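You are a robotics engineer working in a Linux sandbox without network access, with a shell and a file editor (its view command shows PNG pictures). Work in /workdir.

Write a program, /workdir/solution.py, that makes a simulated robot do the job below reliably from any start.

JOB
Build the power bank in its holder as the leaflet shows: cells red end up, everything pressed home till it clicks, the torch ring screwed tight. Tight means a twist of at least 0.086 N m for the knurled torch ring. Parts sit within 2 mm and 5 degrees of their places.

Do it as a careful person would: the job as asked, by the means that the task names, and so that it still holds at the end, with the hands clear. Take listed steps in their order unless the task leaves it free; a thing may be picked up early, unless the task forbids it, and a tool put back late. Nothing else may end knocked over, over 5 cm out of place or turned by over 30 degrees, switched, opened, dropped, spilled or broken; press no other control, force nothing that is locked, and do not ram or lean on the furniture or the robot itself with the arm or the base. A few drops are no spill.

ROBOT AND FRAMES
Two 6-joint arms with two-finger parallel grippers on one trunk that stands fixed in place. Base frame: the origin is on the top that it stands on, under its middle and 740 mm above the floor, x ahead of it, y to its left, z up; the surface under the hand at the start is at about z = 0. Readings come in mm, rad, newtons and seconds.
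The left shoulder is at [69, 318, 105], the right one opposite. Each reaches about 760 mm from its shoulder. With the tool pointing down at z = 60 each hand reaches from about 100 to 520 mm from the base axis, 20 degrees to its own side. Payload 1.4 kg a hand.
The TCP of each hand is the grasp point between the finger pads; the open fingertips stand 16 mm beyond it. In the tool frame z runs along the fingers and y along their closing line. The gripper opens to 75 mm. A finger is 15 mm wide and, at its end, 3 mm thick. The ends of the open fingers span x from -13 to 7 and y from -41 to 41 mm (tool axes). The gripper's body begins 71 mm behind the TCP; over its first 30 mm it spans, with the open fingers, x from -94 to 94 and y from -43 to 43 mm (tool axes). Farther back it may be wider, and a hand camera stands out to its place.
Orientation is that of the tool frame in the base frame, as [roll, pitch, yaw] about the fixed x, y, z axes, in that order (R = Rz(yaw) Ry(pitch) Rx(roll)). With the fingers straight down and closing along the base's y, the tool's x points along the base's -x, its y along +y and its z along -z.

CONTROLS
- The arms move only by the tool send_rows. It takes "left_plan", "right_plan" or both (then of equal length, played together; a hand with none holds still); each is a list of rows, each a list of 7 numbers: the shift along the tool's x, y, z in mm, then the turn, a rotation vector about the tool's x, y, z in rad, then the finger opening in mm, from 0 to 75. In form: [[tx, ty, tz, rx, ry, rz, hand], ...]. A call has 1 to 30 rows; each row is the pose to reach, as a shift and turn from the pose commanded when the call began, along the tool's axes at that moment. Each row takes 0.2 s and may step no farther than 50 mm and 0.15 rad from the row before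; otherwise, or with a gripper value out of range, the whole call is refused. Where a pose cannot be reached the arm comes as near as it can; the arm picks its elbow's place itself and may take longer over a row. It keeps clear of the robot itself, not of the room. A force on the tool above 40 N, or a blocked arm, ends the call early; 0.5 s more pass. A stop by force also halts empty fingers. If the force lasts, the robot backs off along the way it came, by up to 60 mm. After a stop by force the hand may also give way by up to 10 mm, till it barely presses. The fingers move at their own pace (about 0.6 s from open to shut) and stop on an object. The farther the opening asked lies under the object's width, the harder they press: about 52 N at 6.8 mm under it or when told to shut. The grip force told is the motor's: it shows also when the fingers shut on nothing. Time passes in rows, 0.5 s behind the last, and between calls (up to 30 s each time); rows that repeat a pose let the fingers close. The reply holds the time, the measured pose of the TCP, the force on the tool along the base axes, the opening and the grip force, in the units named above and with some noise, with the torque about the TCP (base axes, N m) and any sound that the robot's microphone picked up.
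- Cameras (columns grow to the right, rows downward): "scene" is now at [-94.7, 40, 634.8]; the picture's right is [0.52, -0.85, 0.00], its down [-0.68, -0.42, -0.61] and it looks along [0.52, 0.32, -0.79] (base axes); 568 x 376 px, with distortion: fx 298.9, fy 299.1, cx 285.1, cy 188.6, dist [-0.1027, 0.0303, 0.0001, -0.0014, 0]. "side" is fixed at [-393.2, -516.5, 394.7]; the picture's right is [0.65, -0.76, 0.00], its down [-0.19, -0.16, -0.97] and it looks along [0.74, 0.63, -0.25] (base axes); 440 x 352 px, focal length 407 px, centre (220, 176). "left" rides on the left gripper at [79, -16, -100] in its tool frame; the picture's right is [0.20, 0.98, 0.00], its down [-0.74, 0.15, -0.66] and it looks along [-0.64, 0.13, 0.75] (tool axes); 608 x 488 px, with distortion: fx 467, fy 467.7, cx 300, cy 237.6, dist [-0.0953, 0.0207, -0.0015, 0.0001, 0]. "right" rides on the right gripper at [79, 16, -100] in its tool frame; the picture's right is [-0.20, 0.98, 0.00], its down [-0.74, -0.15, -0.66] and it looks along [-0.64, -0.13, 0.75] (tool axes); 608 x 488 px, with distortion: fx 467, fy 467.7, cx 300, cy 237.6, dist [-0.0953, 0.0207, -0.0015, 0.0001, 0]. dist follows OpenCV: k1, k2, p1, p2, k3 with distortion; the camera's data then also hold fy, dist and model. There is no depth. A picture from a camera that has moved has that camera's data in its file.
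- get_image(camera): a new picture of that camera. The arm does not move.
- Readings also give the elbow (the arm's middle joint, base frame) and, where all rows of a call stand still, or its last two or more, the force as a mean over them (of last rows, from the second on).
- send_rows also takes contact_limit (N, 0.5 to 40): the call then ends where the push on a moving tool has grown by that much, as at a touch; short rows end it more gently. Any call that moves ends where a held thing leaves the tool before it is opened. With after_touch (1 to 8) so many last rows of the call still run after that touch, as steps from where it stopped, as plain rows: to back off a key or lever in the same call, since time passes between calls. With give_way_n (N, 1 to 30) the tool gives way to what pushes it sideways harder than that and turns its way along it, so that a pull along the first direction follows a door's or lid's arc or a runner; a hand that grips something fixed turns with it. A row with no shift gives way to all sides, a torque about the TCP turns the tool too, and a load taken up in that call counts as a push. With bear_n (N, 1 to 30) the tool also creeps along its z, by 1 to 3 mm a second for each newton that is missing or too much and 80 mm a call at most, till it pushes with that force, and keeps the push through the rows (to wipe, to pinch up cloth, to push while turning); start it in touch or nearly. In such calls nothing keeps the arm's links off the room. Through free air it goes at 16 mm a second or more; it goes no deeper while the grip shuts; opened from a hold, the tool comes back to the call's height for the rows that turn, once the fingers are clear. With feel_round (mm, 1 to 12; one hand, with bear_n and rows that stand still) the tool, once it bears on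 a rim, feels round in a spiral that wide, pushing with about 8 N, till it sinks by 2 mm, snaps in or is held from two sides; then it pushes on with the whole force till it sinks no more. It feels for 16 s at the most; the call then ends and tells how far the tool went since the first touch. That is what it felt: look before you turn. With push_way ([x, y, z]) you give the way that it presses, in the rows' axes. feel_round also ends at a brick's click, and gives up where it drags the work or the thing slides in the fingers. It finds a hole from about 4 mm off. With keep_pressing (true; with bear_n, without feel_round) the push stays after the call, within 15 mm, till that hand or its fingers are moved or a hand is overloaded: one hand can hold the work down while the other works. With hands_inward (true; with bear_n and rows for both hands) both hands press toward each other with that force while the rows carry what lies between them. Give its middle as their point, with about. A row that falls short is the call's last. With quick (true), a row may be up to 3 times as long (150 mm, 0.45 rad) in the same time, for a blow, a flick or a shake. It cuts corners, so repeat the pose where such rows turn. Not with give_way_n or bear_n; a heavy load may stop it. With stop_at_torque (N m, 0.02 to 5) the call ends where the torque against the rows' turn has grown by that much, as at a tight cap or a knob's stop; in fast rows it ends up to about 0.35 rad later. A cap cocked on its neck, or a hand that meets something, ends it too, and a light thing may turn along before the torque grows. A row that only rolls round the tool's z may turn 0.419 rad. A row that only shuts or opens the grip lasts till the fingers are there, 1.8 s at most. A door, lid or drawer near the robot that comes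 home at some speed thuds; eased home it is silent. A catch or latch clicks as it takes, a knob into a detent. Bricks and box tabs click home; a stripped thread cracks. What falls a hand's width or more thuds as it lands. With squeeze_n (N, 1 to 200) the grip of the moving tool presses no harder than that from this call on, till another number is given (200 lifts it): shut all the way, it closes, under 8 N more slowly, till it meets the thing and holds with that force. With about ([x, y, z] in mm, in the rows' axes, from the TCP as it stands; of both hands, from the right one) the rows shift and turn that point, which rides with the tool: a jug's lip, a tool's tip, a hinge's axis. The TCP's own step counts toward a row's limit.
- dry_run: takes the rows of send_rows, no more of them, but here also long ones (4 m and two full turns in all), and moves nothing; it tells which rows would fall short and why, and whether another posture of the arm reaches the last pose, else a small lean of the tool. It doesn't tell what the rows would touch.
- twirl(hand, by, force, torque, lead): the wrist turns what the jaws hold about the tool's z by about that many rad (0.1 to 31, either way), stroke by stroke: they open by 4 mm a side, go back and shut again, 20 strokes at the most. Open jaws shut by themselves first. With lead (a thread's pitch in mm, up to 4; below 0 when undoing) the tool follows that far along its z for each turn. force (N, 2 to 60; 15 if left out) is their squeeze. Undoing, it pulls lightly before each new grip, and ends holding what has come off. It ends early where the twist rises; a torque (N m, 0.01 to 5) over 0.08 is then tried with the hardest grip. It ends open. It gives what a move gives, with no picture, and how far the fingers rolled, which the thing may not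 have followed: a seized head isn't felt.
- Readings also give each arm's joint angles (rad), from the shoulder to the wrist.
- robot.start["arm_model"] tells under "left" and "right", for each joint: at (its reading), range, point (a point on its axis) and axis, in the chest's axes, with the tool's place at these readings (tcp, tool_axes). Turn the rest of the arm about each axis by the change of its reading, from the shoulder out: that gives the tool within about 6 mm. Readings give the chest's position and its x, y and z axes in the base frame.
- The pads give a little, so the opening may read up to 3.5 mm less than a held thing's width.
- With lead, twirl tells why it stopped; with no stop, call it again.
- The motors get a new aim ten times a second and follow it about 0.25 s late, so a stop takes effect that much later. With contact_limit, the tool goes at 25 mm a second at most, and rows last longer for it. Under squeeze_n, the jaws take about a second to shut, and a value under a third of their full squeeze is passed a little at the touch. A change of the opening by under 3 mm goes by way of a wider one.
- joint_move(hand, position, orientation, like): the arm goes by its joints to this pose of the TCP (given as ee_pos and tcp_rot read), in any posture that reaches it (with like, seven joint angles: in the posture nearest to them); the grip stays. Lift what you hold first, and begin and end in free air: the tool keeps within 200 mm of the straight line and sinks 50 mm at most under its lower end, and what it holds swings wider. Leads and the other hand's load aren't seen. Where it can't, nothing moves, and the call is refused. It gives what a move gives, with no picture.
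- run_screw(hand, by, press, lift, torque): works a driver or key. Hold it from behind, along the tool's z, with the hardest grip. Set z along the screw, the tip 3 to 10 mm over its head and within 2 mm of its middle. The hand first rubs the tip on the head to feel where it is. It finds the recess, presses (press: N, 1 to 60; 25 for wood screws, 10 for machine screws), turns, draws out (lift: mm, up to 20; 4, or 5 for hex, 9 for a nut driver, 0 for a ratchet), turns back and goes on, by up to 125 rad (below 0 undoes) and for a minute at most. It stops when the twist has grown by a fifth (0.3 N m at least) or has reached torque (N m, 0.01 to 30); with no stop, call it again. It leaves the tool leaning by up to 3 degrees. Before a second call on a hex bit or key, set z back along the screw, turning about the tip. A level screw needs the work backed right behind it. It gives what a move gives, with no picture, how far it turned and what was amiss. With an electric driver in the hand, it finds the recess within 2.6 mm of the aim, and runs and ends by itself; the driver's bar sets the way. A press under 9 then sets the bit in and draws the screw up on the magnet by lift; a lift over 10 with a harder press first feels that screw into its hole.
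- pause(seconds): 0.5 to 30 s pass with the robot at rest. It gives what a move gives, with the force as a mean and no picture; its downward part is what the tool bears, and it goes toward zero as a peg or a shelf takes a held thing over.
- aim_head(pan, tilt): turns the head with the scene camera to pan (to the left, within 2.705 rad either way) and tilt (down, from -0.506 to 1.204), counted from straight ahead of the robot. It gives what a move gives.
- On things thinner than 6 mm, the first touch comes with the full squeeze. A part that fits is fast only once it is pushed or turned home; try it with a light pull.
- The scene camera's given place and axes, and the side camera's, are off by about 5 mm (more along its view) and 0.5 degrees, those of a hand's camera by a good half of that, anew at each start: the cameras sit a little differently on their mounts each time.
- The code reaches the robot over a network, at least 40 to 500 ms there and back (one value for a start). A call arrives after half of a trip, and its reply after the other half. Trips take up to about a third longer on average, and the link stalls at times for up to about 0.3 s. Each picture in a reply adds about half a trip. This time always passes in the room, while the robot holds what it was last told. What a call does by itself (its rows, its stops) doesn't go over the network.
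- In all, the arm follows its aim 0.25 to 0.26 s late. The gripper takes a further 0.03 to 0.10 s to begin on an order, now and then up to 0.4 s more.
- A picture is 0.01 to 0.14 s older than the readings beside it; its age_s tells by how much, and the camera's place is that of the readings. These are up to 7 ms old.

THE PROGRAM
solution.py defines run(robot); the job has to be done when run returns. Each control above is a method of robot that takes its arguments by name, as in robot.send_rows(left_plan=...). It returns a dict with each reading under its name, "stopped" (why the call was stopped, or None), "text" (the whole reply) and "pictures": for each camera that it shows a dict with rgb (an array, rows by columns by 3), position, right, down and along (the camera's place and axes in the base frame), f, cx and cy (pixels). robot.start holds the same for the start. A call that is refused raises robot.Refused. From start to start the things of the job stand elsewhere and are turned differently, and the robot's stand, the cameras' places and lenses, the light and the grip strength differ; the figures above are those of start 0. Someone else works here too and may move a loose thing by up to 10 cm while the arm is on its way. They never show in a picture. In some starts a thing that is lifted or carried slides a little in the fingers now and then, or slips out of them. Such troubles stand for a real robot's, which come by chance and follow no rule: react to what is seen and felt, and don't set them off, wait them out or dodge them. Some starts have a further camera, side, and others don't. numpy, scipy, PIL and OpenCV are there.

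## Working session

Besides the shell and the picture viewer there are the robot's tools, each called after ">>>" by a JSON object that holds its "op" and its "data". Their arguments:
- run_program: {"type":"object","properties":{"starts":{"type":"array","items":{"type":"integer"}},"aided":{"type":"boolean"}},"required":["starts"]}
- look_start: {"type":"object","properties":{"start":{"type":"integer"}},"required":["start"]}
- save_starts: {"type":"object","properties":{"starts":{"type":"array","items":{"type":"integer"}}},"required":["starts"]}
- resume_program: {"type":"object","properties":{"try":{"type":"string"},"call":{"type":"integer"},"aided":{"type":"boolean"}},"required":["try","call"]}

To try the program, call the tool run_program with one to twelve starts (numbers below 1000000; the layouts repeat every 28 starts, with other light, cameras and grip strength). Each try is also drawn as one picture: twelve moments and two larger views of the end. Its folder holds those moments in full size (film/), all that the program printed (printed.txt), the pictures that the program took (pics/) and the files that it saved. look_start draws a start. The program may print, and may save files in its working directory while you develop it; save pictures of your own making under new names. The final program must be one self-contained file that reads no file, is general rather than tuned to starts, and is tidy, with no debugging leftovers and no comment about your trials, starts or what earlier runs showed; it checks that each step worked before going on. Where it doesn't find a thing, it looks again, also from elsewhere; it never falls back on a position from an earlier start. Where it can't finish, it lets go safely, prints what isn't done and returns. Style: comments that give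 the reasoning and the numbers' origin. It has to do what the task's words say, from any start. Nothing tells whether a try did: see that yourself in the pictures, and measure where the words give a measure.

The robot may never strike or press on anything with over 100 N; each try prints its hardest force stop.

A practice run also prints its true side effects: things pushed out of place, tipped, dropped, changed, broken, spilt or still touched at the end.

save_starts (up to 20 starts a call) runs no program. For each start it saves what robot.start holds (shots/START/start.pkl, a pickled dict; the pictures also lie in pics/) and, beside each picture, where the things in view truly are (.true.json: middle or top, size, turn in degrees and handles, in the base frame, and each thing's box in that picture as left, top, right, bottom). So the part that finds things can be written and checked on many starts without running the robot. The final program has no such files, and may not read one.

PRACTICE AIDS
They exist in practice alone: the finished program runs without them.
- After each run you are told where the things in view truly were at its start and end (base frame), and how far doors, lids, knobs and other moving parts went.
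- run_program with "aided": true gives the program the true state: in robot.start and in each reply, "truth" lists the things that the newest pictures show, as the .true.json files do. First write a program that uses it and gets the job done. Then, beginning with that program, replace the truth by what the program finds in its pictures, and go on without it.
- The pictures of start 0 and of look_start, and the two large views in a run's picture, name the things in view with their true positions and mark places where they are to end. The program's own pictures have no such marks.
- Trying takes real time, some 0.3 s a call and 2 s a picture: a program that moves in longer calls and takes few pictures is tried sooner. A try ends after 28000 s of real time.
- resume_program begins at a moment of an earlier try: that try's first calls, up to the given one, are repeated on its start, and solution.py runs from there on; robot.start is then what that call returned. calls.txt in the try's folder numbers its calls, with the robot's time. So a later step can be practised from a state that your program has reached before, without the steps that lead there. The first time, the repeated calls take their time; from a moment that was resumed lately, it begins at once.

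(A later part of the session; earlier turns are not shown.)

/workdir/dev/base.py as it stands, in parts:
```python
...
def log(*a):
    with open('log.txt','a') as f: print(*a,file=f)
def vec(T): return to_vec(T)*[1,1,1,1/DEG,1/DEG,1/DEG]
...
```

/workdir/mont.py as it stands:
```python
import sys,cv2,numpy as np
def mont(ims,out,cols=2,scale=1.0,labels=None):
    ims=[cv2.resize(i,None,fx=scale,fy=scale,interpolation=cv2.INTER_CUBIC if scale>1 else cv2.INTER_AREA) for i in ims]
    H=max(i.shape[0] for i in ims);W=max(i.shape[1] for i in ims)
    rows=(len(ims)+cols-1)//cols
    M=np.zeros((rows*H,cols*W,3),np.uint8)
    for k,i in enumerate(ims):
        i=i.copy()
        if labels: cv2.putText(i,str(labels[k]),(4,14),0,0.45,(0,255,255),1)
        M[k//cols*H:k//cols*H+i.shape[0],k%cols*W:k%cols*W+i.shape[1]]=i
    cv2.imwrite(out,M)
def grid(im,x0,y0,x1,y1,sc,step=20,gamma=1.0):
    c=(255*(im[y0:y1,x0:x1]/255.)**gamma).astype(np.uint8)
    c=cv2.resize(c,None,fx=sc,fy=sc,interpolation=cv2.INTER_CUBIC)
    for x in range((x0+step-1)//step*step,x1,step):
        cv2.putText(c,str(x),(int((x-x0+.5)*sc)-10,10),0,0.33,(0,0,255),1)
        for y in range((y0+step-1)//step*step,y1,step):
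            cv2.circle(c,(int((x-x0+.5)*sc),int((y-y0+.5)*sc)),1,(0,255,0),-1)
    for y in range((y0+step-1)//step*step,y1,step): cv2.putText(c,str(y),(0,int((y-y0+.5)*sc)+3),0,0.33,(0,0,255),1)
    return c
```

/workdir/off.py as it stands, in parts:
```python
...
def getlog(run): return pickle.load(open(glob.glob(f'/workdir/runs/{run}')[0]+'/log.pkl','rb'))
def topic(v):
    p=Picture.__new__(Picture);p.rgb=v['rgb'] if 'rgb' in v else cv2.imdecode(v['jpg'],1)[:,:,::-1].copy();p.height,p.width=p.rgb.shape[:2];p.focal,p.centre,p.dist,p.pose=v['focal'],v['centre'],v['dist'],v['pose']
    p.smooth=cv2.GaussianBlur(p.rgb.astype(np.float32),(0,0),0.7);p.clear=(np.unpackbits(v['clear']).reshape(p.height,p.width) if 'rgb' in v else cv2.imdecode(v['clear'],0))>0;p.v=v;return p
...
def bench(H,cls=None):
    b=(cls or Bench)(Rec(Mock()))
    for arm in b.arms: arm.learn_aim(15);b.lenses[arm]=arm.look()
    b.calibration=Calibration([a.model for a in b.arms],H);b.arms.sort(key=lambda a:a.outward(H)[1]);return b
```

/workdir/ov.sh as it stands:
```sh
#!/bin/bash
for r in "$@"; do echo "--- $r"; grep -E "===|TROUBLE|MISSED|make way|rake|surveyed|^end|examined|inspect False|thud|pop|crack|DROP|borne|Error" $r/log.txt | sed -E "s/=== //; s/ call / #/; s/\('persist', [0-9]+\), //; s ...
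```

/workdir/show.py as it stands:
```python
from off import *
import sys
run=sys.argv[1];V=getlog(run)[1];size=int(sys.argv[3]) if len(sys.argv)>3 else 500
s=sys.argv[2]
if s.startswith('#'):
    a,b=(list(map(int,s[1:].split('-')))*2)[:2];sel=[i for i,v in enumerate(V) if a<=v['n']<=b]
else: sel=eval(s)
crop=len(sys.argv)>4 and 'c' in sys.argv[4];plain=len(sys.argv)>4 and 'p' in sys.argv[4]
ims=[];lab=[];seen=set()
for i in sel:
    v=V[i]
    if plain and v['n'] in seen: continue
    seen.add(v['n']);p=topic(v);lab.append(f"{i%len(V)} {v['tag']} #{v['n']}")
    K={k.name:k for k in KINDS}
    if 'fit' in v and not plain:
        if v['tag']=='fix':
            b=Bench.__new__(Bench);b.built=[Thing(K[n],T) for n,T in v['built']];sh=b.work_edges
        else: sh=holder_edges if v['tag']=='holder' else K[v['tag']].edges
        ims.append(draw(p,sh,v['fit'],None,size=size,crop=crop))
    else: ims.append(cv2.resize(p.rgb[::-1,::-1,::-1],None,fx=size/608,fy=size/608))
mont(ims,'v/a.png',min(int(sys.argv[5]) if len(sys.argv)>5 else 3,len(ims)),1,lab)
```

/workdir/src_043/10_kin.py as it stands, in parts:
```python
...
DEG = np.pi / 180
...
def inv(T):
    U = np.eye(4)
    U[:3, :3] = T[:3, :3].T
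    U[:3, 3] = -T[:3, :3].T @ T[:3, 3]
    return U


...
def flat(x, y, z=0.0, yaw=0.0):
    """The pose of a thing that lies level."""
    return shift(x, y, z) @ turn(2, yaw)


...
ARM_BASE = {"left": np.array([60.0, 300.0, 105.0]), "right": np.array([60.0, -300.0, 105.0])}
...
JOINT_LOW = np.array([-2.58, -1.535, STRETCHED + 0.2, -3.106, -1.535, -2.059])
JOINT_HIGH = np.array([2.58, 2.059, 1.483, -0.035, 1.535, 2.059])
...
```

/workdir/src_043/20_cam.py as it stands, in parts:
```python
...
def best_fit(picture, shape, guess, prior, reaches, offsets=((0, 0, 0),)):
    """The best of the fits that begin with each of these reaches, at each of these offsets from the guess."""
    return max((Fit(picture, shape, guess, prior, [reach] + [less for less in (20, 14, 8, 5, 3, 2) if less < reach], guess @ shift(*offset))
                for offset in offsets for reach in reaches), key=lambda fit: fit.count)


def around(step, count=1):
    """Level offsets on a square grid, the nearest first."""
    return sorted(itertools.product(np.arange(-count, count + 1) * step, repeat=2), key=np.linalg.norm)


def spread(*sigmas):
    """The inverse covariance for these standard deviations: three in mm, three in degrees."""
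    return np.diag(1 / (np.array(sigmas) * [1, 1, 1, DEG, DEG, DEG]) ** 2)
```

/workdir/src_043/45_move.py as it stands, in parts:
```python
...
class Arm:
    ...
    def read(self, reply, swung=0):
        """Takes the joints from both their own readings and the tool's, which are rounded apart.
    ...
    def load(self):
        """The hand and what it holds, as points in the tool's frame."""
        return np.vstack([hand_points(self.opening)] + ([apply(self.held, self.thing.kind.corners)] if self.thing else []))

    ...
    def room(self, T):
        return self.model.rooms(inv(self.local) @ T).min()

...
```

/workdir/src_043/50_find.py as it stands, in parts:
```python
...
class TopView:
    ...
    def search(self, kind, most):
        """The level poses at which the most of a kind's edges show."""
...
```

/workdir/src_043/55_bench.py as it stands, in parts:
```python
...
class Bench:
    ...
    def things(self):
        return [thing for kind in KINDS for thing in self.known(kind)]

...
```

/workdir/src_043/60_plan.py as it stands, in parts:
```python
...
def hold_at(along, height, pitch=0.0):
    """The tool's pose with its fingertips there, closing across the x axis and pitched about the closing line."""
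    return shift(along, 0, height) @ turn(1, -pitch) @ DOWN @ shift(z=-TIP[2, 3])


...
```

```bash
cd /workdir && python show.py 044_start78 "[75,80,89,96,103,108,110,111]" 470 p 4
```

```text
(no output)
```

View /workdir/v/a.png

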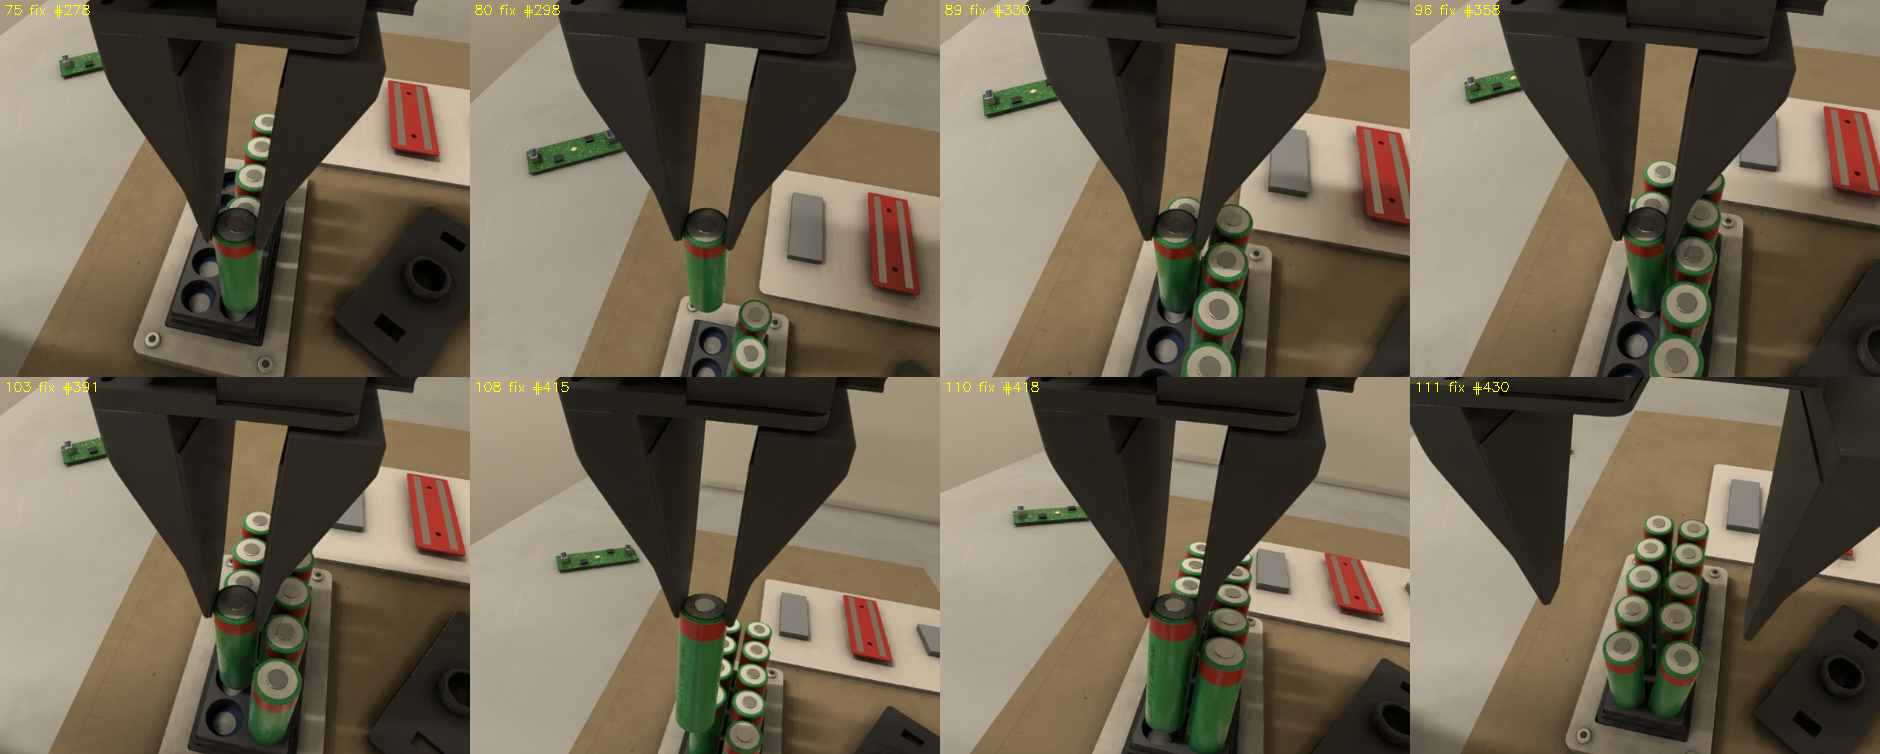

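```bash
cd /workdir && sed -n 1,140p src/20_cam.py | sed -n '/^class Fit/,$p'; sed -n '/^def best_fit/,/^$/p' src/20_cam.py; sed -n '/^def around/,/^$/p' src/*.py; cat > t20.py <<'E'
from off import *
import sys
run=sys.argv[1];L,V=getlog(run)
lo,hi=map(int,sys.argv[2].split('-'))
for i,v in enumerate(V):
    if v['tag']!='fix' or not lo<=v['n']<=hi: continue
    p=topic(v);out=[]
    for n,T in v['built']:
        if n!='cell': continue
        g=v['fit']@T
        f=best_fit(p,cell_top_edges,g,spread(6,6,.1,.1,.1,1),(5,14),around(4,2))
        d=vec(inv(g)@f.pose)
        out.append(f"({T[0,3]:.0f},{T[1,3]:.0f}):"+(f"{d[0]:.1f},{d[1]:.1f}" if f.share>.6 and f.count>12 else '-'))
    print(i,v['n'],' '.join(out))
E
python t20.py 044_start78 270-435
```

```text
def best_fit(picture, shape, guess, prior, reaches, offsets=((0, 0, 0),)):
    """The best of the fits that begin with each of these reaches, at each of these offsets from the guess."""
    return max((Fit(picture, shape, guess, prior, [reach] + [less for less in (20, 14, 8, 5, 3, 2) if less < reach], guess @ shift(*offset))
                for offset in offsets for reach in reaches), key=lambda fit: fit.count)

def around(step, count=1):
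    """Level offsets on a square grid, the nearest first."""
    return sorted(itertools.product(np.arange(-count, count + 1) * step, repeat=2), key=np.linalg.norm)

73 275 (42,-10):- (21,-10):- (0,-10):- (-21,-10):-
75 278 (42,-10):-0.1,-0.9 (21,-10):-0.2,-0.7 (0,-10):-0.3,-0.5 (-21,-10):-
80 298 (42,-10):0.3,-0.2 (21,-10):0.2,-0.2 (0,-10):- (-21,-10):- (-42,-10):-
82 301 (42,-10):0.1,-0.2 (21,-10):-0.1,-0.2 (0,-10):-0.3,-0.1 (-21,-10):- (-42,-10):-
87 327 (42,-10):0.0,-0.6 (21,-10):-0.0,-0.4 (0,-10):-0.2,-0.2 (-21,-10):- (-42,-10):- (42,10):-
89 330 (42,-10):-0.0,-0.8 (21,-10):-0.1,-0.7 (0,-10):-0.3,-0.4 (-21,-10):-0.4,-0.4 (-42,-10):- (42,10):-
94 355 (42,-10):0.0,-0.6 (21,-10):0.0,-0.5 (0,-10):-0.2,-0.2 (-21,-10):-0.3,-0.1 (-42,-10):- (42,10):- (21,10):-0.2,0.2
96 358 (42,-10):- (21,-10):-0.1,-0.7 (0,-10):-0.3,-0.5 (-21,-10):-0.4,-0.4 (-42,-10):-0.2,-0.1 (42,10):0.3,-0.9 (21,10):-0.2,-0.1
101 388 (42,-10):-0.0,-0.6 (21,-10):0.0,-0.5 (0,-10):-0.2,-0.3 (-21,-10):-0.4,-0.2 (-42,-10):-0.1,0.2 (42,10):- (21,10):- (0,10):-
103 391 (42,-10):- (21,-10):- (0,-10):-0.3,-0.4 (-21,-10):-0.4,-0.3 (-42,-10):-0.2,0.1 (42,10):0.5,-0.7 (21,10):-0.1,-0.0 (0,10):-
108 415 (42,-10):0.0,-0.5 (21,-10):0.1,-0.4 (0,-10):-0.3,-0.1 (-21,-10):-0.4,0.0 (-42,-10):-0.1,0.4 (42,10):- (21,10):0.1,0.1 (0,10):- (-21,10):-
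110 418 (42,-10):- (21,-10):- (0,-10):-0.6,-0.2 (-21,-10):-0.7,-0.1 (-42,-10):-0.4,0.2 (42,10):- (21,10):-0.0,0.1 (0,10):- (-21,10):-
111 430 (42,-10):0.8,-0.5 (21,-10):0.7,-0.4 (0,-10):0.5,-0.3 (-21,-10):0.4,-0.3 (-42,-10):0.3,-6.1 (42,10):0.9,-0.4 (21,10):0.4,0.1 (0,10):0.4,-0.3 (-21,10):0.4,0.2 (-42,10):0.5,0.1
```

```bash
cd /workdir && sed -n '/=== cell t 452/,$p' runs/044_start79/log.txt | grep -v "lined" | cut -c1-190 | head -90
```

```text
=== cell t 452.7 call 275
 inspect True [471.45  -3.81   0.75  -0.17   0.4   -0.01] moved [ 1.44 -1.37 -1.91] things 16
 grip 4.9 right [  3.88   0.    60.1    0.   -20.     0.  ] 34.0 q [ 36.01  46.12 -40.18 -27.57   0.91   0.13]
 close 1.0 56 [ 0.5  -1.33 -0.34  0.01 -0.32  0.  ]
 at [-1.14 -0.05 -3.8   0.42 -0.06 -0.28]
TROUBLE the fingers missed the cell [('persist', 2265), ('put_in', 2165), ('fetch', 1972), ('take', 1875), ('pick', 1778)]
 inspect True [ 347.31 -147.41    3.94   -0.4     0.49   -0.  ] moved [ 3.42 -0.75 -1.84] things 16
 grip 4.9 right [  3.88   0.    60.1    0.   -20.     0.  ] 34.0 q [ 28.44   2.61  21.48 -45.23   0.57   0.05]
 close 1.0 56 [-0.13 -0.55 -0.07  0.05 -0.06  0.01]
 at [-0.19  0.41  0.75 -0.09  0.31 -0.28]
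 held 0.88 64 [ 1.1   0.47 -0.42  0.46 -0.71  0.15] 16.8
 held 0.79 57 [-0.02  0.05  0.21 -0.03 -0.23 -0.02] 16.8
 fix 0.0 0 [0. 0. 0. 0. 0. 0.] sd [2.35 2.56 1.63]
 fix 1.0 53 [ 1.38  1.14  0.14 -0.11  0.35  0.21] sd [0.26 0.15 0.33]
 entered [ 0.5  -1.43 -3.62  0.19 -0.76  0.33] False
   # 318 send_rows {'heard': 'snap'}
 pushed 16 [ 0.42 -1.03 -0.45  0.13 -0.96  0.3 ] True
=== cell t 525.8 call 319
 inspect True [ 345.96 -187.82    4.57   -0.26    0.71   -0.01] moved [-1.23 -0.66  0.64] things 14
 grip 4.9 right [  3.88   0.    60.1    0.   -20.     0.  ] 34.0 q [ 21.67  -1.18  25.26 -45.     0.75   0.15]
 close 1.0 56 [ 0.95 -0.9  -0.45 -0.2  -0.18 -0.  ]
 at [ 0.4  -0.39 -0.61 -0.04 -0.03 -0.45]
 held 0.93 65 [ 2.65  0.56 -0.11  0.59 -1.01  0.2 ] 16.4
 held 0.8 55 [-0.04 -0.01  0.22 -0.03 -0.23 -0.01] 16.4
 fix 0.0 0 [0. 0. 0. 0. 0. 0.] sd [2.18 2.23 1.45]
 held 0.77 53 [-0.47  0.15  0.61  0.06 -0.15  0.02] 16.4
 fix 1.0 34 [ 1.    0.65 -0.12 -0.04 -0.01  0.16] sd [0.55 0.16 0.76]
 entered [ 0.71 -0.34 -2.55  0.45 -0.27  0.14] False
TROUBLE a pose is out of reach [('persist', 2265), ('put_in', 2172), ('press', 2103), ('touch', 2093), ('above', 990), ('joints', 791)]
 inspect True [ 249.93 -206.88    0.9    -0.42    0.88   -0.03] moved [ 0.99 -1.42 -0.54] things 13
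 grip 4.9 right [  3.88   0.    60.1    0.   -20.     0.  ] 34.0 q [ 26.63 -22.73  42.83 -40.83   0.71  -0.13]
 close 1.0 56 [ 0.46 -1.15 -1.17 -0.24 -0.21  0.03]
 at [-0.02  0.44  0.64  0.4  -0.07 -0.08]
 held 0.85 63 [ 2.07 -0.14 -0.34 -0.04 -0.92  0.  ] 17.0
 held 0.73 54 [-0.12 -0.05  0.19 -0.06 -0.12 -0.02] 17.0
 fix 0.0 0 [0. 0. 0. 0. 0. 0.] sd [2.13 2.13 1.45]
TROUBLE something is in the hand's way [('persist', 2265), ('put_in', 2168), ('set_in', 2142), ('sink_beside', 2050), ('follow', 869)]
 held 0.97 72 [-0.18  0.25 -0.31  0.28  0.51  0.09] 17.0
  down [-0.06  0.31 -0.41]
  down [-0.46 -0.43  2.41]
  down [-0.48 -0.58  4.79]
 put down [-0.32 -1.19 -0.79 -0.04 -0.21 -0.01] [395.13   9.92   0.     0.     0.     0.  ] []
 inspect True [ 426.19 -274.11    1.44   -0.22    0.47    0.  ] moved [-0.32 -0.02  1.17] things 14
 grip 4.9 right [  3.88   0.    60.1    0.   -20.     0.  ] 34.0 q [  4.12  11.6   12.31 -44.89   0.41   0.43]
 close 0.98 55 [-0.31 -0.42 -0.75 -0.09  0.07  0.01]
 at [-0.83  0.6  -0.59  0.25 -0.48 -0.3 ]
 held 0.92 67 [ 2.02  0.56 -0.5   0.61 -1.    0.22] 16.6
 held 0.8 59 [-0.19 -0.18  0.21 -0.16 -0.05 -0.05] 16.6
 fix 0.0 0 [0. 0. 0. 0. 0. 0.] sd [2.14 2.13 1.43]
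TROUBLE something is in the hand's way [('persist', 2265), ('put_in', 2168), ('set_in', 2149), ('enter', 2064), ('follow', 869)]
 held 0.96 71 [-0.11  0.08 -0.36  0.08  0.46  0.02] 16.6
  down [-0.68 -0.01  0.23]
  down [-1.1  0.7  1.9]
  down [-1.67  0.58  4.67]
 put down [-1.06  1.8  -0.78  0.29 -0.1   0.42] [235.13 -30.08   0.     0.     0.     0.  ] []
 inspect True [ 498.92 -160.96    0.97   -0.24    0.57    0.  ] moved [-1.34  0.46  0.65] things 14
 grip 4.9 right [  3.88   0.    60.1    0.   -20.     0.  ] 34.0 q [ 17.78  32.76 -17.38 -36.45   0.66   0.2 ]
 close 1.0 56 [ 1.17 -0.44 -0.3  -0.04 -0.01 -0.  ]
 at [-1.26 -0.74  0.02  0.03 -0.34  0.04]
 held 1.0 75 [ 2.06 -0.03 -0.52  0.06 -1.11  0.04] 17.0
 held 0.77 58 [-0.01 -0.19 -0.09 -0.14  0.06 -0.04] 17.0
 fix 0.0 0 [0. 0. 0. 0. 0. 0.] sd [2.14 2.13 1.45]
TROUBLE something is in the hand's way [('persist', 2265), ('put_in', 2168), ('set_in', 2149), ('enter', 2064), ('follow', 869)]
 held 0.95 71 [ 0.05  0.09 -0.23  0.1   0.22  0.04] 17.0
  down [-0.32  0.76 -1.  ]
  down [-0.31  0.58  2.12]
  down [-0.46  0.33  4.46]
 put down [ 0.07  1.93 -1.14  0.5   0.06  0.15] [275.13 -90.08   0.     0.     0.     0.  ] []
 inspect False [ 405.58 -418.74    1.86   -0.14   -0.17   -0.  ] moved [0. 0. 0.] things 13
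 inspect True [231.77 -28.6    1.21   0.8    0.38  -0.02] moved [-2.3  -0.32  1.99] things 13
 grip 2.7 left [  1.48   0.    59.28   0.   -10.     0.  ] 34.0 q [-58.69  24.05  -5.37 -23.39  -2.41  -1.06]
 close 1.0 56 [ 0.93  0.33 -0.37 -0.09 -0.36  0.01]
 at [-0.6  -0.95 -0.54  0.02 -0.1   0.18]
 held 0.96 67 [ 1.43  0.09 -0.59  0.07 -0.77  0.01] 16.6
 held 0.86 60 [-0.28 -0.09  0.39 -0.12 -0.02 -0.02] 16.6
 fix 1.0 35 [0.31 0.84 0.76 0.11 0.19 0.03] sd [0.5  0.21 0.88]
 held 0.83 58 [-0.41 -0.2   0.54 -0.1  -0.06 -0.01] 16.6
 fix 0.95 42 [-0.51  0.4   0.33  0.    0.01 -0.15] sd [0.36 0.12 0.63]
 entered [ 0.41  0.61 -4.42 -0.23  0.08  0.18] False
TROUBLE a pose is out of reach [('persist', 2265), ('put_in', 2172), ('press', 2103), ('touch', 2093), ('above', 990), ('joints', 791)]
 inspect True [391.16  10.78   1.01   0.19   0.39  -0.01] moved [-2.91  2.56  1.64] things 12
 grip 2.9 left [  3.88   0.    60.1    0.   -20.     0.  ] 34.0 q [-38.35  31.93 -15.88 -30.85  -2.9    0.16]
 close 0.89 50 [ 0.97  0.08 -0.5  -0.02  0.2   0.  ]
 at [-0.45  1.18 -0.13 -0.22  0.18 -0.13]
 held 0.82 60 [ 1.14 -1.03  0.64 -0.93 -1.1  -0.3 ] 16.8
 held 0.74 54 [ 0.08  0.06 -0.17  0.02  0.09  0.  ] 16.8
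 fix 0.0 0 [0. 0. 0. 0. 0. 0.] sd [1.95 1.96 1.25]
TROUBLE something is in the hand's way [('persist', 2265), ('put_in', 2168), ('set_in', 2142), ('sink_beside', 2050), ('follow', 869)]
 held 0.97 71 [-0.01 -0.12 -0.36 -0.16  0.38 -0.05] 16.8
  down [0.73 1.61 0.12]
```

```bash
cd /workdir && cat > t21.py <<'E'
from off import *
import json
b=bench(flat(315,30,0,np.pi/2));a=b.arms[0]
for z in (20,60,77,84,90,100,106,112,125,140):
    r=[r for r in range(150,600,2) if a.room(flat(ARM_BASE[a.hand][0]+r,ARM_BASE[a.hand][1],0,0)@hold_at(0,z))>0.015]
    r2=[r for r in range(150,600,2) if a.room(flat(ARM_BASE[a.hand][0]+r,ARM_BASE[a.hand][1],0,0.7)@hold_at(0,z))>0.015]
    r3=[r for r in range(150,600,2) if a.room(flat(ARM_BASE[a.hand][0]+r,ARM_BASE[a.hand][1],0,1.57)@hold_at(0,z))>0.015]
    print(z,r[-1:],r2[-1:],r3[-1:])
print(ARM_BASE,JOINT_LOW/DEG,JOINT_HIGH/DEG)
for n in range(28):
    for f in glob.glob(f'shots/{n}/pics/*scene.true.json'):
        d=json.load(open(f))
        d=d if isinstance(d,list) else [v for v in d.values() if isinstance(v,list)][0]
        print(n,[(t.get('centre') or t.get('middle') or t.get('top'),t.get('yaw')) for t in d if 'holder' in t['name'] or 'foot' in t['name']][:1],end=' ')
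E
python t21.py; cat src/40_arm.py | sed -n 1,80p
```

```text
20 [456] [466] [498]
60 [430] [438] [472]
77 [414] [424] [456]
84 [408] [418] [450]
90 [402] [410] [444]
100 [390] [400] [432]
106 [382] [392] [424]
112 [374] [384] [416]
125 [354] [364] [396]
140 [322] [332] [364]
{'left': array([ 60., 300., 105.]), 'right': array([  60., -300.,  105.])} [-147.82  -87.95  -64.78 -177.96  -87.95 -117.97] [147.82 117.97  84.97  -2.01  87.95 117.97]
0 [] 1 [] 2 [] 3 [] 4 [] 5 [] 6 [] 7 [] 8 [] 9 [] 10 [] 11 [] 12 [] 13 [] 14 [] 15 [] 16 [] 17 [] 18 [] 19 [] 20 [] 21 [] 22 [] 23 [] 24 [] 25 [] 26 [] 27 [] 

# ----------------------------------------------------------------------------
# The hand's camera, and how far the arm's readings are off.
# ----------------------------------------------------------------------------
# A finger's corners in the tool's frame, y counted from its pad, as measured in the hand's own pictures:
# from the root along the inner far edge to the tip, and back along the outer near edge.
FINGER = np.array([[-47.36, 2.01, -31.2], [-7.8, -0.45, 13.29], [4.5, 0.25, 16.6], [6.01, 2.61, 16.11],
                   [5.96, 7.53, -11.52], [6.13, 20.48, -42.95]])
HEEL = np.array([-10, 0, 16])  # the corner of its flat end on which it stands when it leans back, found by touching the table
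FINGER_ROOT = np.array([[6, 23, -60], [-75, 2, -62], [-75, 23, -62]])
OPEN = 75.0


def nominal_mount(hand):
    s = 1 if hand == "left" else -1
    along, right = np.array([-0.6428, 0.1335 * s, 0.7543]), np.array([0.2033 * s, 0.979, 0])
    X = shift(78.6, -16.3 * s, -100)
    X[:3, :3] = Rotation.from_matrix(np.c_[right, np.cross(along, right), along]).as_matrix()
    return X


def finger_edges(opening):
    edges = []
    for side in ((1, 1, 1), (1, -1, 1)):
        corners = (FINGER + (0, opening / 2, 0)) * side
        outs = np.array([(0, -1, 0), (0, -1, 0), (1, 0, 1), (0, 1, 0), (0, 1, 0)]) * side
        for a, b, out, count in zip(corners, corners[1:], outs, (24, 8, 2, 12, 16)):
            edges.append(line(0.9 * a + 0.1 * b, 0.1 * a + 0.9 * b, out, -2 * BRIGHT, count))
    return np.vstack(edges)


def blot(picture, points, grow):
    """Marks what a convex body (its corners, in the camera's frame) hides in the picture."""
    mask = np.zeros(picture.clear.shape, np.uint8)
    hull = cv2.convexHull(np.rint(np.clip(picture.project(points), -3000, 3000)).astype(np.int32))
    cv2.fillConvexPoly(mask, hull, 1)
    cv2.polylines(mask, [hull], True, 1, 2 * grow)
    picture.clear &= mask == 0


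def twists(T):
    """How small shifts and turns along the axes of the frame T move the frame that T is given in."""
    R, p = T[:3, :3], T[:3, 3]
    J = np.zeros((6, 6))
    J[:3, :3] = J[3:, 3:] = R
    J[:3, 3:] = np.array([[0, -p[2], p[1]], [p[2], 0, -p[0]], [-p[1], p[0], 0]]) @ R
    return J


def jacobian(hand, q):
    """The tool's pose, and how it shifts and turns along its own axes with each joint."""
    *frames, tool = joint_frames(hand, q)
    frames = inv(tool) @ frames
    axes = frames[range(6), :3, JOINT_AXIS]
    return tool, np.vstack([np.cross(frames[:, :3, 3], axes).T, axes.T])


class ArmModel:
    """Where the tool and its camera truly are at given joint readings."""

    # What each error is expected to be, in sixes: the base's pose, the joints' zeros, their scales,
    # the tool's pose on the wrist and the camera's pose on its mount. The 2 to 6 degrees by which the task says
    # the hand is off lie mostly in the wrist's pitch.
    SIGMA = np.r_[30, 30, 30, np.array([0.7, 0.9, 0.2, 1, 1, 1, 4.5, 1.5, 2]) * DEG, 0.004, 0.008, 0.005, 0.007, 0.012, 0.002,
                  1.5, 1.5, 1.0, 0.3 * DEG, 0.3 * DEG, 1.5 * DEG, 1.6, 1.6, 3.0, [0.3 * DEG] * 3]
    PLAY = np.array([0.1, 0.07, 0.07, 0.1, 0.1, 0.07]) * DEG  # the gears' play, which the motors do not read

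    def __init__(self, hand):
        self.hand, self.nominal = hand, nominal_mount(hand)
        self.set(np.zeros(len(self.SIGMA)))

    def set(self, errors):
        self.errors = errors
        foot = shift(*ARM_BASE[self.hand])
        self.base = foot @ from_vec(errors[:6]) @ inv(foot)
        self.zero, self.scale = errors[6:12], 1 + errors[12:18]
        self.wrist = from_vec(errors[18:24])
        self.mount = self.nominal @ from_vec(errors[24:])
```

```bash
cd /workdir && python - <<'E'
from off import *
import re
H={}
for f in sorted(glob.glob('runs/*/things.pkl')+glob.glob('lay/*.pkl')):
    try:
        d=pickle.load(open(f,'rb'));n=int(re.findall(r'(\d+)',f)[-1])%28
        H[n]=vec(d[0])[[0,1,5]].round()
    except Exception as e: print(f,e)
for n in sorted(H):
    x,y,_=H[n];print(n,H[n],round(min(np.hypot(x-60,y-300),np.hypot(x-60,y+300))),end=' | ')
E
for s in 57 67 70 73 74 76 77 83; do ./ov.sh runs/044_start$s | sed 's/\[[^]]*\]//g; s/ t [0-9]* #[0-9]*//g' | cut -c1-900; done
```

```text
0 [315. 329.  90.] 257 | 1 [314. -70.  90.] 343 | 2 [316. 330.  90.] 258 | 3 [315. 329.  90.] 257 | 4 [315. 330.  90.] 257 | 5 [314. 429.  90.] 285 | 6 [316. -70.  90.] 344 | 7 [316. 331.  89.] 258 | 8 [315. 331.  90.] 257 | 9 [317. 330.  90.] 259 | 10 [314. 331.  90.] 256 | 11 [314. 331.  90.] 256 | 12 [316. 330.  90.] 258 | 13 [316. 432.  90.] 288 | 14 [317. 332.  89.] 259 | 15 [317. 433.  89.] 289 | 16 [216. 331.  90.] 159 | 17 [315. 430.  90.] 286 | 18 [316. -70.  90.] 344 | 19 [314. 330.  90.] 256 | 20 [315. -70.  90.] 343 | 21 [316. 433.  90.] 288 | 22 [318. 433.  89.] 290 | 23 [315.  30.  90.] 371 | 24 [315. 431.  90.] 287 | 25 [320. 440.  90.] 295 | 26 [261. 479.  91.] 269 | 27 [ 315. -119.   90.] 313 | --- runs/044_start57
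 surveyed |blue|grey|cell|cell|cell|cell|cell|cell|cell|cell|cell|cell|orange|9x MISSED|red|board|sleeve| make way sleeve|11x MISSED|cover|2x MISSED|reflector| MISSED|torch ring|7x MISSED| borne   31.5|end 984 calls 2714 s, cpu 126|
--- runs/044_start67
 surveyed |blue|grey|cell|cell|cell|cell|cell|cell|cell|cell|TROUBLE row 21 left hand: the held thing left the tool| examined lying cell 1.0   |cell|cell| examined lying cell 1.0   |TROUBLE row 6 left hand: the held thing left the tool| examined lying cell 1.0   |TROUBLE the robot itself is in the way | examined lying cell 1.0   |TROUBLE the robot itself is in the way | examined lying cell 1.0   |TROUBLE the robot itself is in the way | examined lying cell 1.0   |TROUBLE the robot itself is in the way | examined lying cell 1.0   |orange| make way orange|red|board| make way board|sleeve| make way sleeve|cover|reflector|torch ring|12x MISSED|TROUBLE the torch ring does not go in |3x MISSED| borne   31.7|end 1110 calls 2864 s, cpu 203|
--- runs/044_start70
 surveyed |blue|grey|cell|cell|cell|cell|cell|cell|cell|TROUBLE row 7 left hand: the held thing left the tool| examined lying cell 1.0   |cell|cell| make way cell|cell| examined lying cell 1.0   |orange|2x make way orange| rake orange  | make way orange| rake orange  | make way orange|red|board|sleeve|2x MISSED|cover|reflector|torch ring|2x MISSED| borne   31.4|end 873 calls 2204 s, cpu 155|
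--- runs/044_start73
 surveyed |blue|grey|cell|cell|cell|cell|cell|cell|cell|cell|cell|cell|orange|red|board|sleeve| # 541 send_rows {heard: snap, pop}|cover|reflector|torch ring| borne   31.2| borne   30.8|end 705 calls 1579 s, cpu 102|
--- runs/044_start74
 surveyed |blue|grey| MISSED|cell|cell|cell|TROUBLE row 7 right hand: the held thing left the tool| examined cell 1.0   |cell|cell|cell|cell|cell|cell|TROUBLE row 7 right hand: the held thing left the tool| examined lying cell 1.0   | inspect False  moved  things 11|cell| examined lying cell 1.0   |orange| make way orange|TROUBLE the arm was stopped: right hand out of reach, approached as far as the arm can | make way orange|red| MISSED|board| # 770 send_rows {heard: pop}|sleeve| make way sleeve|12x MISSED|TROUBLE the sleeve does not go in |2x MISSED| # 1014 send_rows {heard: pop}|10x MISSED|TROUBLE the sleeve does not go in | # 1150 send_rows {heard: snap, pop}|cover|reflector|torch ring| borne   30.7|end 1314 calls 3970 s, cpu 181|
--- runs/044_start76
 surveyed |blue|grey|cell|cell|cell|cell|cell|cell|cell|cell|cell|cell|orange|red|board| make way board|sleeve|12x MISSED|TROUBLE the sleeve does not go in |cover|reflector|torch ring|9x MISSED| borne   30.8|end 976 calls 2590 s, cpu 119|
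--- runs/044_start77
 surveyed |blue|grey|cell|cell|cell|cell|cell|cell|cell|cell|cell|cell|orange|red|board|sleeve|cover|reflector| MISSED|torch ring| borne   31.1|end 727 calls 1658 s, cpu 102|
--- runs/044_start83
 surveyed |blue|grey|cell|cell|cell|cell|cell|cell|cell|cell|cell|cell|orange| MISSED|red|board|TROUBLE the board is not where it was | inspect False  moved  things 7| surveyed |sleeve|cover| MISSED|reflector| make way reflector|torch ring| borne   30.6| borne   31.5|end 954 calls 1913 s, cpu 133|
```

```bash
cd /workdir && grep -l "pop" runs/*/log.txt; for s in 73 74; do grep -B4 -A7 "pop" runs/044_start$s/log.txt | grep -v "lined\| fix \| held " | cut -c1-150; done; grep -h -o "'heard': '[^']*'" runs/*/log.txt | sort | uniq -c
```

```text
runs/030_start38/log.txt
runs/032_start38/log.txt
runs/033_start44/log.txt
runs/044_start73/log.txt
runs/044_start74/log.txt
 entered [ 0.04 -0.45 -5.64 -1.01 -0.34 -0.08] False
 entered [ 0.07 -0.03 -3.23 -0.29 -0.17 -0.18] False
   # 541 send_rows {'heard': 'snap, pop'}
 pushed 14 [-0.51  0.39  0.6  -0.12  0.06  0.  ] True
 measure sleeve 0.72 [-0.9  -0.38  0.35 -0.38  0.06 -0.26] []
=== cover t 826.1 call 545
 inspect True [450.46 470.47  -0.77   0.59  -0.56 158.32] moved [-2.42  2.83 -0.05] things 5
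 grip 0.9 left [0. 0. 6. 0. 0. 0.] 69.0 q [ 20.22  45.24 -25.15 -20.88  -0.15 -38.08]
 close 0.93 110 [ 2.31 -2.93 -0.86 -0.03 -0.29 -0.23]
   # 769 send_rows {'heard': 'snap'}
 entered [-0.27 -0.55 -3.62 -0.08  0.03 -0.01] True
   # 770 send_rows {'heard': 'pop'}
 pushed 14 [-0.35 -0.09 -1.3   0.03 -0.06 -0.07] True
 measure board 0.88 [ 0.04  0.16 -0.81 -1.57 -0.72 -0.05] []
=== sleeve t 1257.8 call 774
 inspect True [ 615.7  -389.03    0.62    0.86    0.39  173.26] moved [-0.46  1.33  1.01] things 6
 make way sleeve
 inspect True [ 615.39 -389.26    0.19    1.11    0.28  173.27] moved [-0.31 -0.23 -0.43] things 6
--
 entered [ 1.06 -0.77  7.98 -0.39 -0.22 -0.06] False
 MISSED
   # 1014 send_rows {'heard': 'pop'}
 entered [-0.2   0.05  2.42 -0.23 -0.44 -0.13] False
 MISSED
 entered [-0.57  0.16  1.97  0.02 -0.12  0.1 ] False
 MISSED
--
   # 1149 send_rows {'heard': 'snap'}
 entered [ 1.7   2.55  0.6   0.38 -0.29  0.16] True
   # 1150 send_rows {'heard': 'snap, pop'}
 pushed 14 [ 1.63 -0.48 -0.93 -0.39 -0.28 -0.  ] True
 measure sleeve 0.83 [-1.05 -0.26 -0.72 -0.57  1.6   0.24] []
=== cover t 1902.5 call 1154
 inspect True [423.12 -61.84  -1.42  -0.56   0.39  22.63] moved [ 7.39  7.58 -6.43] things 5
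 grip 4.5 right [0. 0. 6. 0. 0. 0.] 69.0 q [ 32.    52.25 -37.35 -13.97   1.07  -8.37]
 close 0.93 110 [ 0.3  -0.27 -0.23  0.5  -0.02 -0.02]
      5 'heard': 'pop'
    437 'heard': 'snap'
      2 'heard': 'snap, pop'
      1 'heard': 'snap, snap'
      5 'heard': 'thud'
```

```bash
cd /workdir && cat > t22.py <<'E'
import re,glob,sys
for kind in sys.argv[2:]:
  print('==',kind)
  for f in sorted(sum([glob.glob(f'runs/{r}*/log.txt') for r in sys.argv[1].split(',')],[])):
    t=open(f).read()
    m=re.search(r'=== '+kind+r'.*?(?====|\Z)',t,re.S)
    if not m: continue
    out=[]
    ls=m.group(0).split('\n')
    for i,l in enumerate(ls):
        if l.startswith(' entered'):
            v=[float(x) for x in re.findall(r'-?\d+\.\d*',l)]
            miss=ls[i+1].startswith(' MISSED')
            out.append(f"{v[0]:.1f},{v[1]:.1f}" + (f"({v[2]:.0f})" if miss and abs(v[2])>1.5 else '') if miss else f"<{v[0]:.1f},{v[1]:.1f},{v[2]:.1f}>")
        if l.startswith('TROUBLE'): out.append('T')
    print(f[5:-8],' '.join(out))
E
python t22.py 044,038,039,040,041,037,036,035 sleeve orange torch cover
```

```text
== sleeve
038_start13 <1.0,0.9,-4.6> 2.1,0.7 <2.5,0.8,-4.4>
038_start16 <-0.8,1.3,-4.1> <0.4,0.1,-3.9>
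038_start6 <0.3,0.5,-4.0> <-0.2,0.3,-2.9>
041_start41 0.7,0.5 0.4,0.2 -0.4,-0.2 0.0,0.4 -1.0,-0.4 <1.8,-0.2,-4.8> 1.4,0.8 1.5,0.5 1.3,0.1 1.9,0.5 0.5,-0.4 1.2,0.4 1.2,0.3 0.4,0.7 0.6,0.6 -0.3,0.0 0.3,0.7 0.3,0.4 T <-0.1,-0.6,-5.3> <1.0,-1.0,-3.6>
044_start57 <0.1,-0.2,-6.4> 0.5,-0.7(2) 0.0,-0.5(2) -0.0,0.6 0.0,0.6 -0.5,-1.0 -1.4,0.3(2) 1.3,0.0 1.6,0.3(2) -0.5,-0.8 -1.4,0.1(2) -0.6,0.7 <2.0,-0.9,-2.8>
044_start67 <0.1,0.5,-4.2> <1.8,-0.4,-3.9>
044_start70 <0.1,1.9,-6.3> 0.4,0.6 -0.5,-0.6 <0.5,-0.3,-3.6>
044_start73 <0.0,-0.5,-5.6> <0.1,-0.0,-3.2>
044_start74 <-1.1,-0.1,-2.4> -1.4,0.5(10) -0.5,-0.1(9) -0.3,-0.6(8) -0.4,-1.0(7) 0.3,-1.4(3) 0.6,-1.5(3) 0.5,-1.4(3) 0.3,-1.4(2) 1.0,-1.0(2) 1.4,-0.3(2) 1.8,-0.3(3) 0.5,0.1(2) T <0.5,1.9,-7.0> 0.8,-1.2(8) 1.1,-0.8(8) -0.2,0.1(2) -0.6,0.2(2) 0.2,0.4(2) -0.0,0.3(2) -0.8,-0.1(2) 1.0,0.6(2) -0.6,-0.4(2) -0.8,-0.4(2) 0.7,0.5(2) -0.3,-0.0(2) T <-1.2,1.4,-3.8> <1.7,2.5,0.6>
044_start76 <-0.5,0.8,-5.7> 0.8,-1.1 0.0,0.2 0.5,-0.4 -0.0,0.3 0.6,0.5 -0.3,-0.0 0.0,0.2 0.2,-0.4 0.1,-1.1 0.1,-0.8 -0.2,-0.6 -0.0,-0.6 T <-1.6,1.6,-2.6> <-0.3,-0.5,-4.2>
044_start77 <-0.1,0.1,-4.9> <0.6,-0.5,-4.2>
044_start83 <-0.1,0.2,-3.5> <0.1,-1.3,-3.2>
== orange
038_start13 -0.3,0.4 -0.7,1.6 -0.2,-0.2 0.7,0.4 0.3,-0.4 -1.5,0.4 1.4,-0.2 -2.1,-0.3 0.9,-0.6 -1.1,-0.9 1.5,1.7 1.3,-1.2 T -0.5,-0.1 0.2,1.2 <-0.3,0.5,-3.0>
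038_start16 <-0.7,0.1,-2.1>
038_start6 <-1.4,0.5,-3.6>
041_start26 T 0.2,0.2 <0.2,0.7,-2.4>
041_start41 <-0.1,0.3,-3.2>
041_start5 <0.1,0.2,-3.4>
044_start57 -0.2,0.4 -0.2,0.0 0.1,-0.2 0.2,0.3 1.1,0.1 -0.8,-0.7 -1.2,-0.7 2.5,-0.1 -1.9,0.5 <0.2,-0.7,-3.0>
044_start67 <0.9,-0.3,-3.2>
044_start70 <-0.7,-0.1,-3.7>
044_start73 <0.7,-0.0,-3.8>
044_start74 T <-0.2,-0.2,-4.0>
044_start76 <0.6,-0.1,-5.3>
044_start77 <0.6,0.1,-4.6>
044_start78 -1.3,-0.8 -0.8,-0.7 -1.5,-0.6 -0.7,-0.1 -0.5,0.3 -0.3,-0.4 -0.5,0.2 0.3,0.3 0.8,-0.0 0.2,0.0 1.3,-0.0 0.8,1.2 T -0.7,-0.3 -0.5,-0.3 0.4,0.2 0.2,0.2 0.5,-0.3 0.8,-0.3 -2.2,0.7 0.6,0.3 1.2,0.7 -2.0,-0.8 0.2,-1.3 -2.0,2.1 T -0.2,0.3 -0.4,0.4 -0.4,-0.1 0.2,-0.2 0.0,0.2 1.3,-0.2 -1.8,-0.5 0.8,0.1 1.4,0.4 -2.0,0.9 0.1,-1.7 1.2,1.7 T -0.8,-0.5 -0.3,-0.4 -0.3,0.3 0.5,0.1 0.2,0.2 1.4,-0.0 -1.7,-0.7 1.0,0.8 -1.9,0.8 0.2,-1.1 1.3,-0.2 -1.7,1.3 T -1.3,-0.5(2) -1.3,0.0(2) -0.6,0.0(2) -0.8,0.7(2) 0.8,0.8 0.2,-0.6 1.4,0.1 1.1,-0.4 1.2,-1.2 -0.3,0.8 -3.1,-1.1 0.4,1.5 T
044_start83 -0.7,0.5 <-0.5,0.5,-4.2>
== torch
038_start16 <-0.3,-0.5,-3.0>
038_start6 <0.2,-0.1,-3.0>
044_start57 -0.5,-0.3 0.6,-0.3 -0.0,0.8 -0.3,-0.2 1.6,0.3 -1.2,0.2 0.8,0.7 <-0.7,-0.4,-2.5>
044_start67 -0.0,-0.1 -0.4,-0.5 -0.5,-0.1 0.4,-0.3 0.4,0.6 -1.9,-0.7 0.8,-0.6 -1.2,0.7 0.9,0.3 1.4,-0.3 -1.0,0.6 -0.5,1.1 T 0.1,-0.3 -0.3,-0.3 0.3,-0.2 <-0.3,0.4,-2.5>
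044_start70 -0.8,-0.5 -0.6,-0.5 <0.6,0.3,-3.3>
044_start73 <-0.8,0.9,-3.1>
044_start74 <-0.1,0.1,-2.1>
044_start76 -0.3,-0.5 -0.0,0.6 0.2,-0.6 0.5,0.1 -1.0,-0.1 1.1,0.9 1.0,0.3 -1.8,0.9 0.7,-0.5 <-1.2,-1.2,-2.3>
044_start77 <-0.6,0.8,-3.4>
044_start83 <-0.1,-0.3,-1.7>
== cover
038_start13 <0.2,0.1,-2.9>
038_start16 <-0.1,-0.3,-2.5>
038_start6 <-1.2,-0.1,-2.6>
041_start41 <-0.1,0.6,-2.8>
044_start57 -0.6,0.1 -0.5,2.3 <0.4,-0.5,-2.2>
044_start67 <-0.5,-0.8,-2.6>
044_start70 <0.1,-0.9,-2.5>
044_start73 <-0.1,0.1,-2.4>
044_start74 <-0.6,0.2,-2.7>
044_start76 <-0.1,0.1,-2.5>
044_start77 <-0.5,-0.1,-2.9>
044_start83 0.2,0.4 <-0.3,-0.4,-2.6>
```

```bash
cd /workdir && for s in 030_start38 032_start38 033_start44; do echo "-- $s"; grep -B8 -A6 "pop" runs/$s/log.txt | grep -v "lined\| fix \| held " | cut -c1-150; done; grep -n "pop" -r runs/044_start73/calls.txt runs/044_start73/printed.txt | head; sed -n 1,3p runs/044_start73/calls.txt; grep -h "heard" runs/044_start73/log.txt | tr -d '\n' | sed "s/send_rows//g; s/'heard'://g"; echo; grep -h "heard" runs/044_start74/log.txt | tr -d '\n' | sed "s/send_rows//g; s/'heard'://g"
```

```text
-- 030_start38
 inspect False [334.52  27.35  -1.38   0.33   0.22   0.08] moved [0. 0. 0.] things 9
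 surveyed [1]
 inspect True [332.51  31.28   2.9    0.61   0.19   0.01] moved [ 0.03  4.37 -1.07] things 10
 grip 0.4 left [ 0.   0.  58.5  0.   0.   0. ] 34.0 q [-37.39  23.74  -3.55 -19.47  -1.18  99.97]
 close 0.57 32 [ 1.59  0.41 -2.21  0.48 -0.39 -0.03]
 at [-0.15  0.64  0.81  0.28 -0.4   0.19]
   # 510 send_rows {'heard': 'pop'}
 tilted 31.159829072816542 -28.610337016861394
 tilted 2.0939683124997175 -9.093273359299772
-- 032_start38
 at [ 0.67 -0.39  0.42  0.34  0.19  0.11]
 entered [ 0.32  0.21 -3.48  0.63  0.56  0.14] False
   # 138 send_rows {'heard': 'snap'}
 pushed 12 [0.11 0.12 0.56 0.5  0.6  0.04] True
   # 139 send_rows {'heard': 'pop'}
 measure grey cell spacer 0.99 [-0.15  0.01  0.87 -0.09  0.52  0.1 ] [([315.0, 330.0, 18.0], -90.0, 0)]
=== cell t 243.6 call 142
 inspect True [305.2  217.33   1.51  -0.07   0.55   0.  ] moved [-0.42 -2.42 -0.44] things 19
 grip 0.0 left [ 0.   0.  58.5  0.   0.   0. ] 34.0 q [-17.02   8.96  16.38 -24.09  -1.55   4.56]
 close 1.0 56 [-0.07  0.02 -0.19 -0.04  0.04 -0.  ]
-- 033_start44
 pressed [42.47  9.99 83.23] to [42.97 10.69 77.53] True
=== cell t 645.5 call 351
 inspect True [ 26.06 126.43   1.62  -0.02   0.94  -0.  ] moved [ 1.45  1.51 -1.16] things 13
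 grip 1.7 left [ 0.   0.  58.5  0.   0.   0. ] 34.0 q [-83.4  -17.79  40.27 -21.65  -3.01  69.78]
 close 1.0 56 [ 0.3   0.24 -0.44  0.05 -0.07 -0.01]
 at [ 0.72 -0.16  0.75 -0.26  0.15 -0.29]
   # 368 send_rows {'heard': 'pop'}
 entered [-22.36 -15.29   8.52  -3.52   5.27  -0.4 ] False
 MISSED
1 0.8 s joint_move
2 0.9 s dry_run
3 6.3 s send_rows
   # 150  { 'snap'}   # 174  { 'snap'}   # 198  { 'snap'}   # 220  { 'snap'}   # 242  { 'snap'}   # 267  { 'snap'}   # 298  { 'snap'}   # 326  { 'snap'}   # 359  { 'snap'}   # 387  { 'snap'}   # 415  { 'snap'}   # 444  { 'snap'}   # 502  { 'snap'}   # 541  { 'snap, pop'}   # 570  { 'snap'}
   # 180  { 'snap'}   # 207  { 'snap'}   # 233  { 'snap'}   # 285  { 'snap'}   # 313  { 'snap'}   # 338  { 'snap'}   # 369  { 'snap'}   # 397  { 'snap'}   # 429  { 'snap'}   # 490  { 'snap'}   # 548  { 'snap'}   # 691  { 'snap'}   # 769  { 'snap'}   # 770  { 'pop'}   # 1014  { 'pop'}   # 1149  { 'snap'}   # 1150  { 'snap, pop'}   # 1176  { 'snap'}
```

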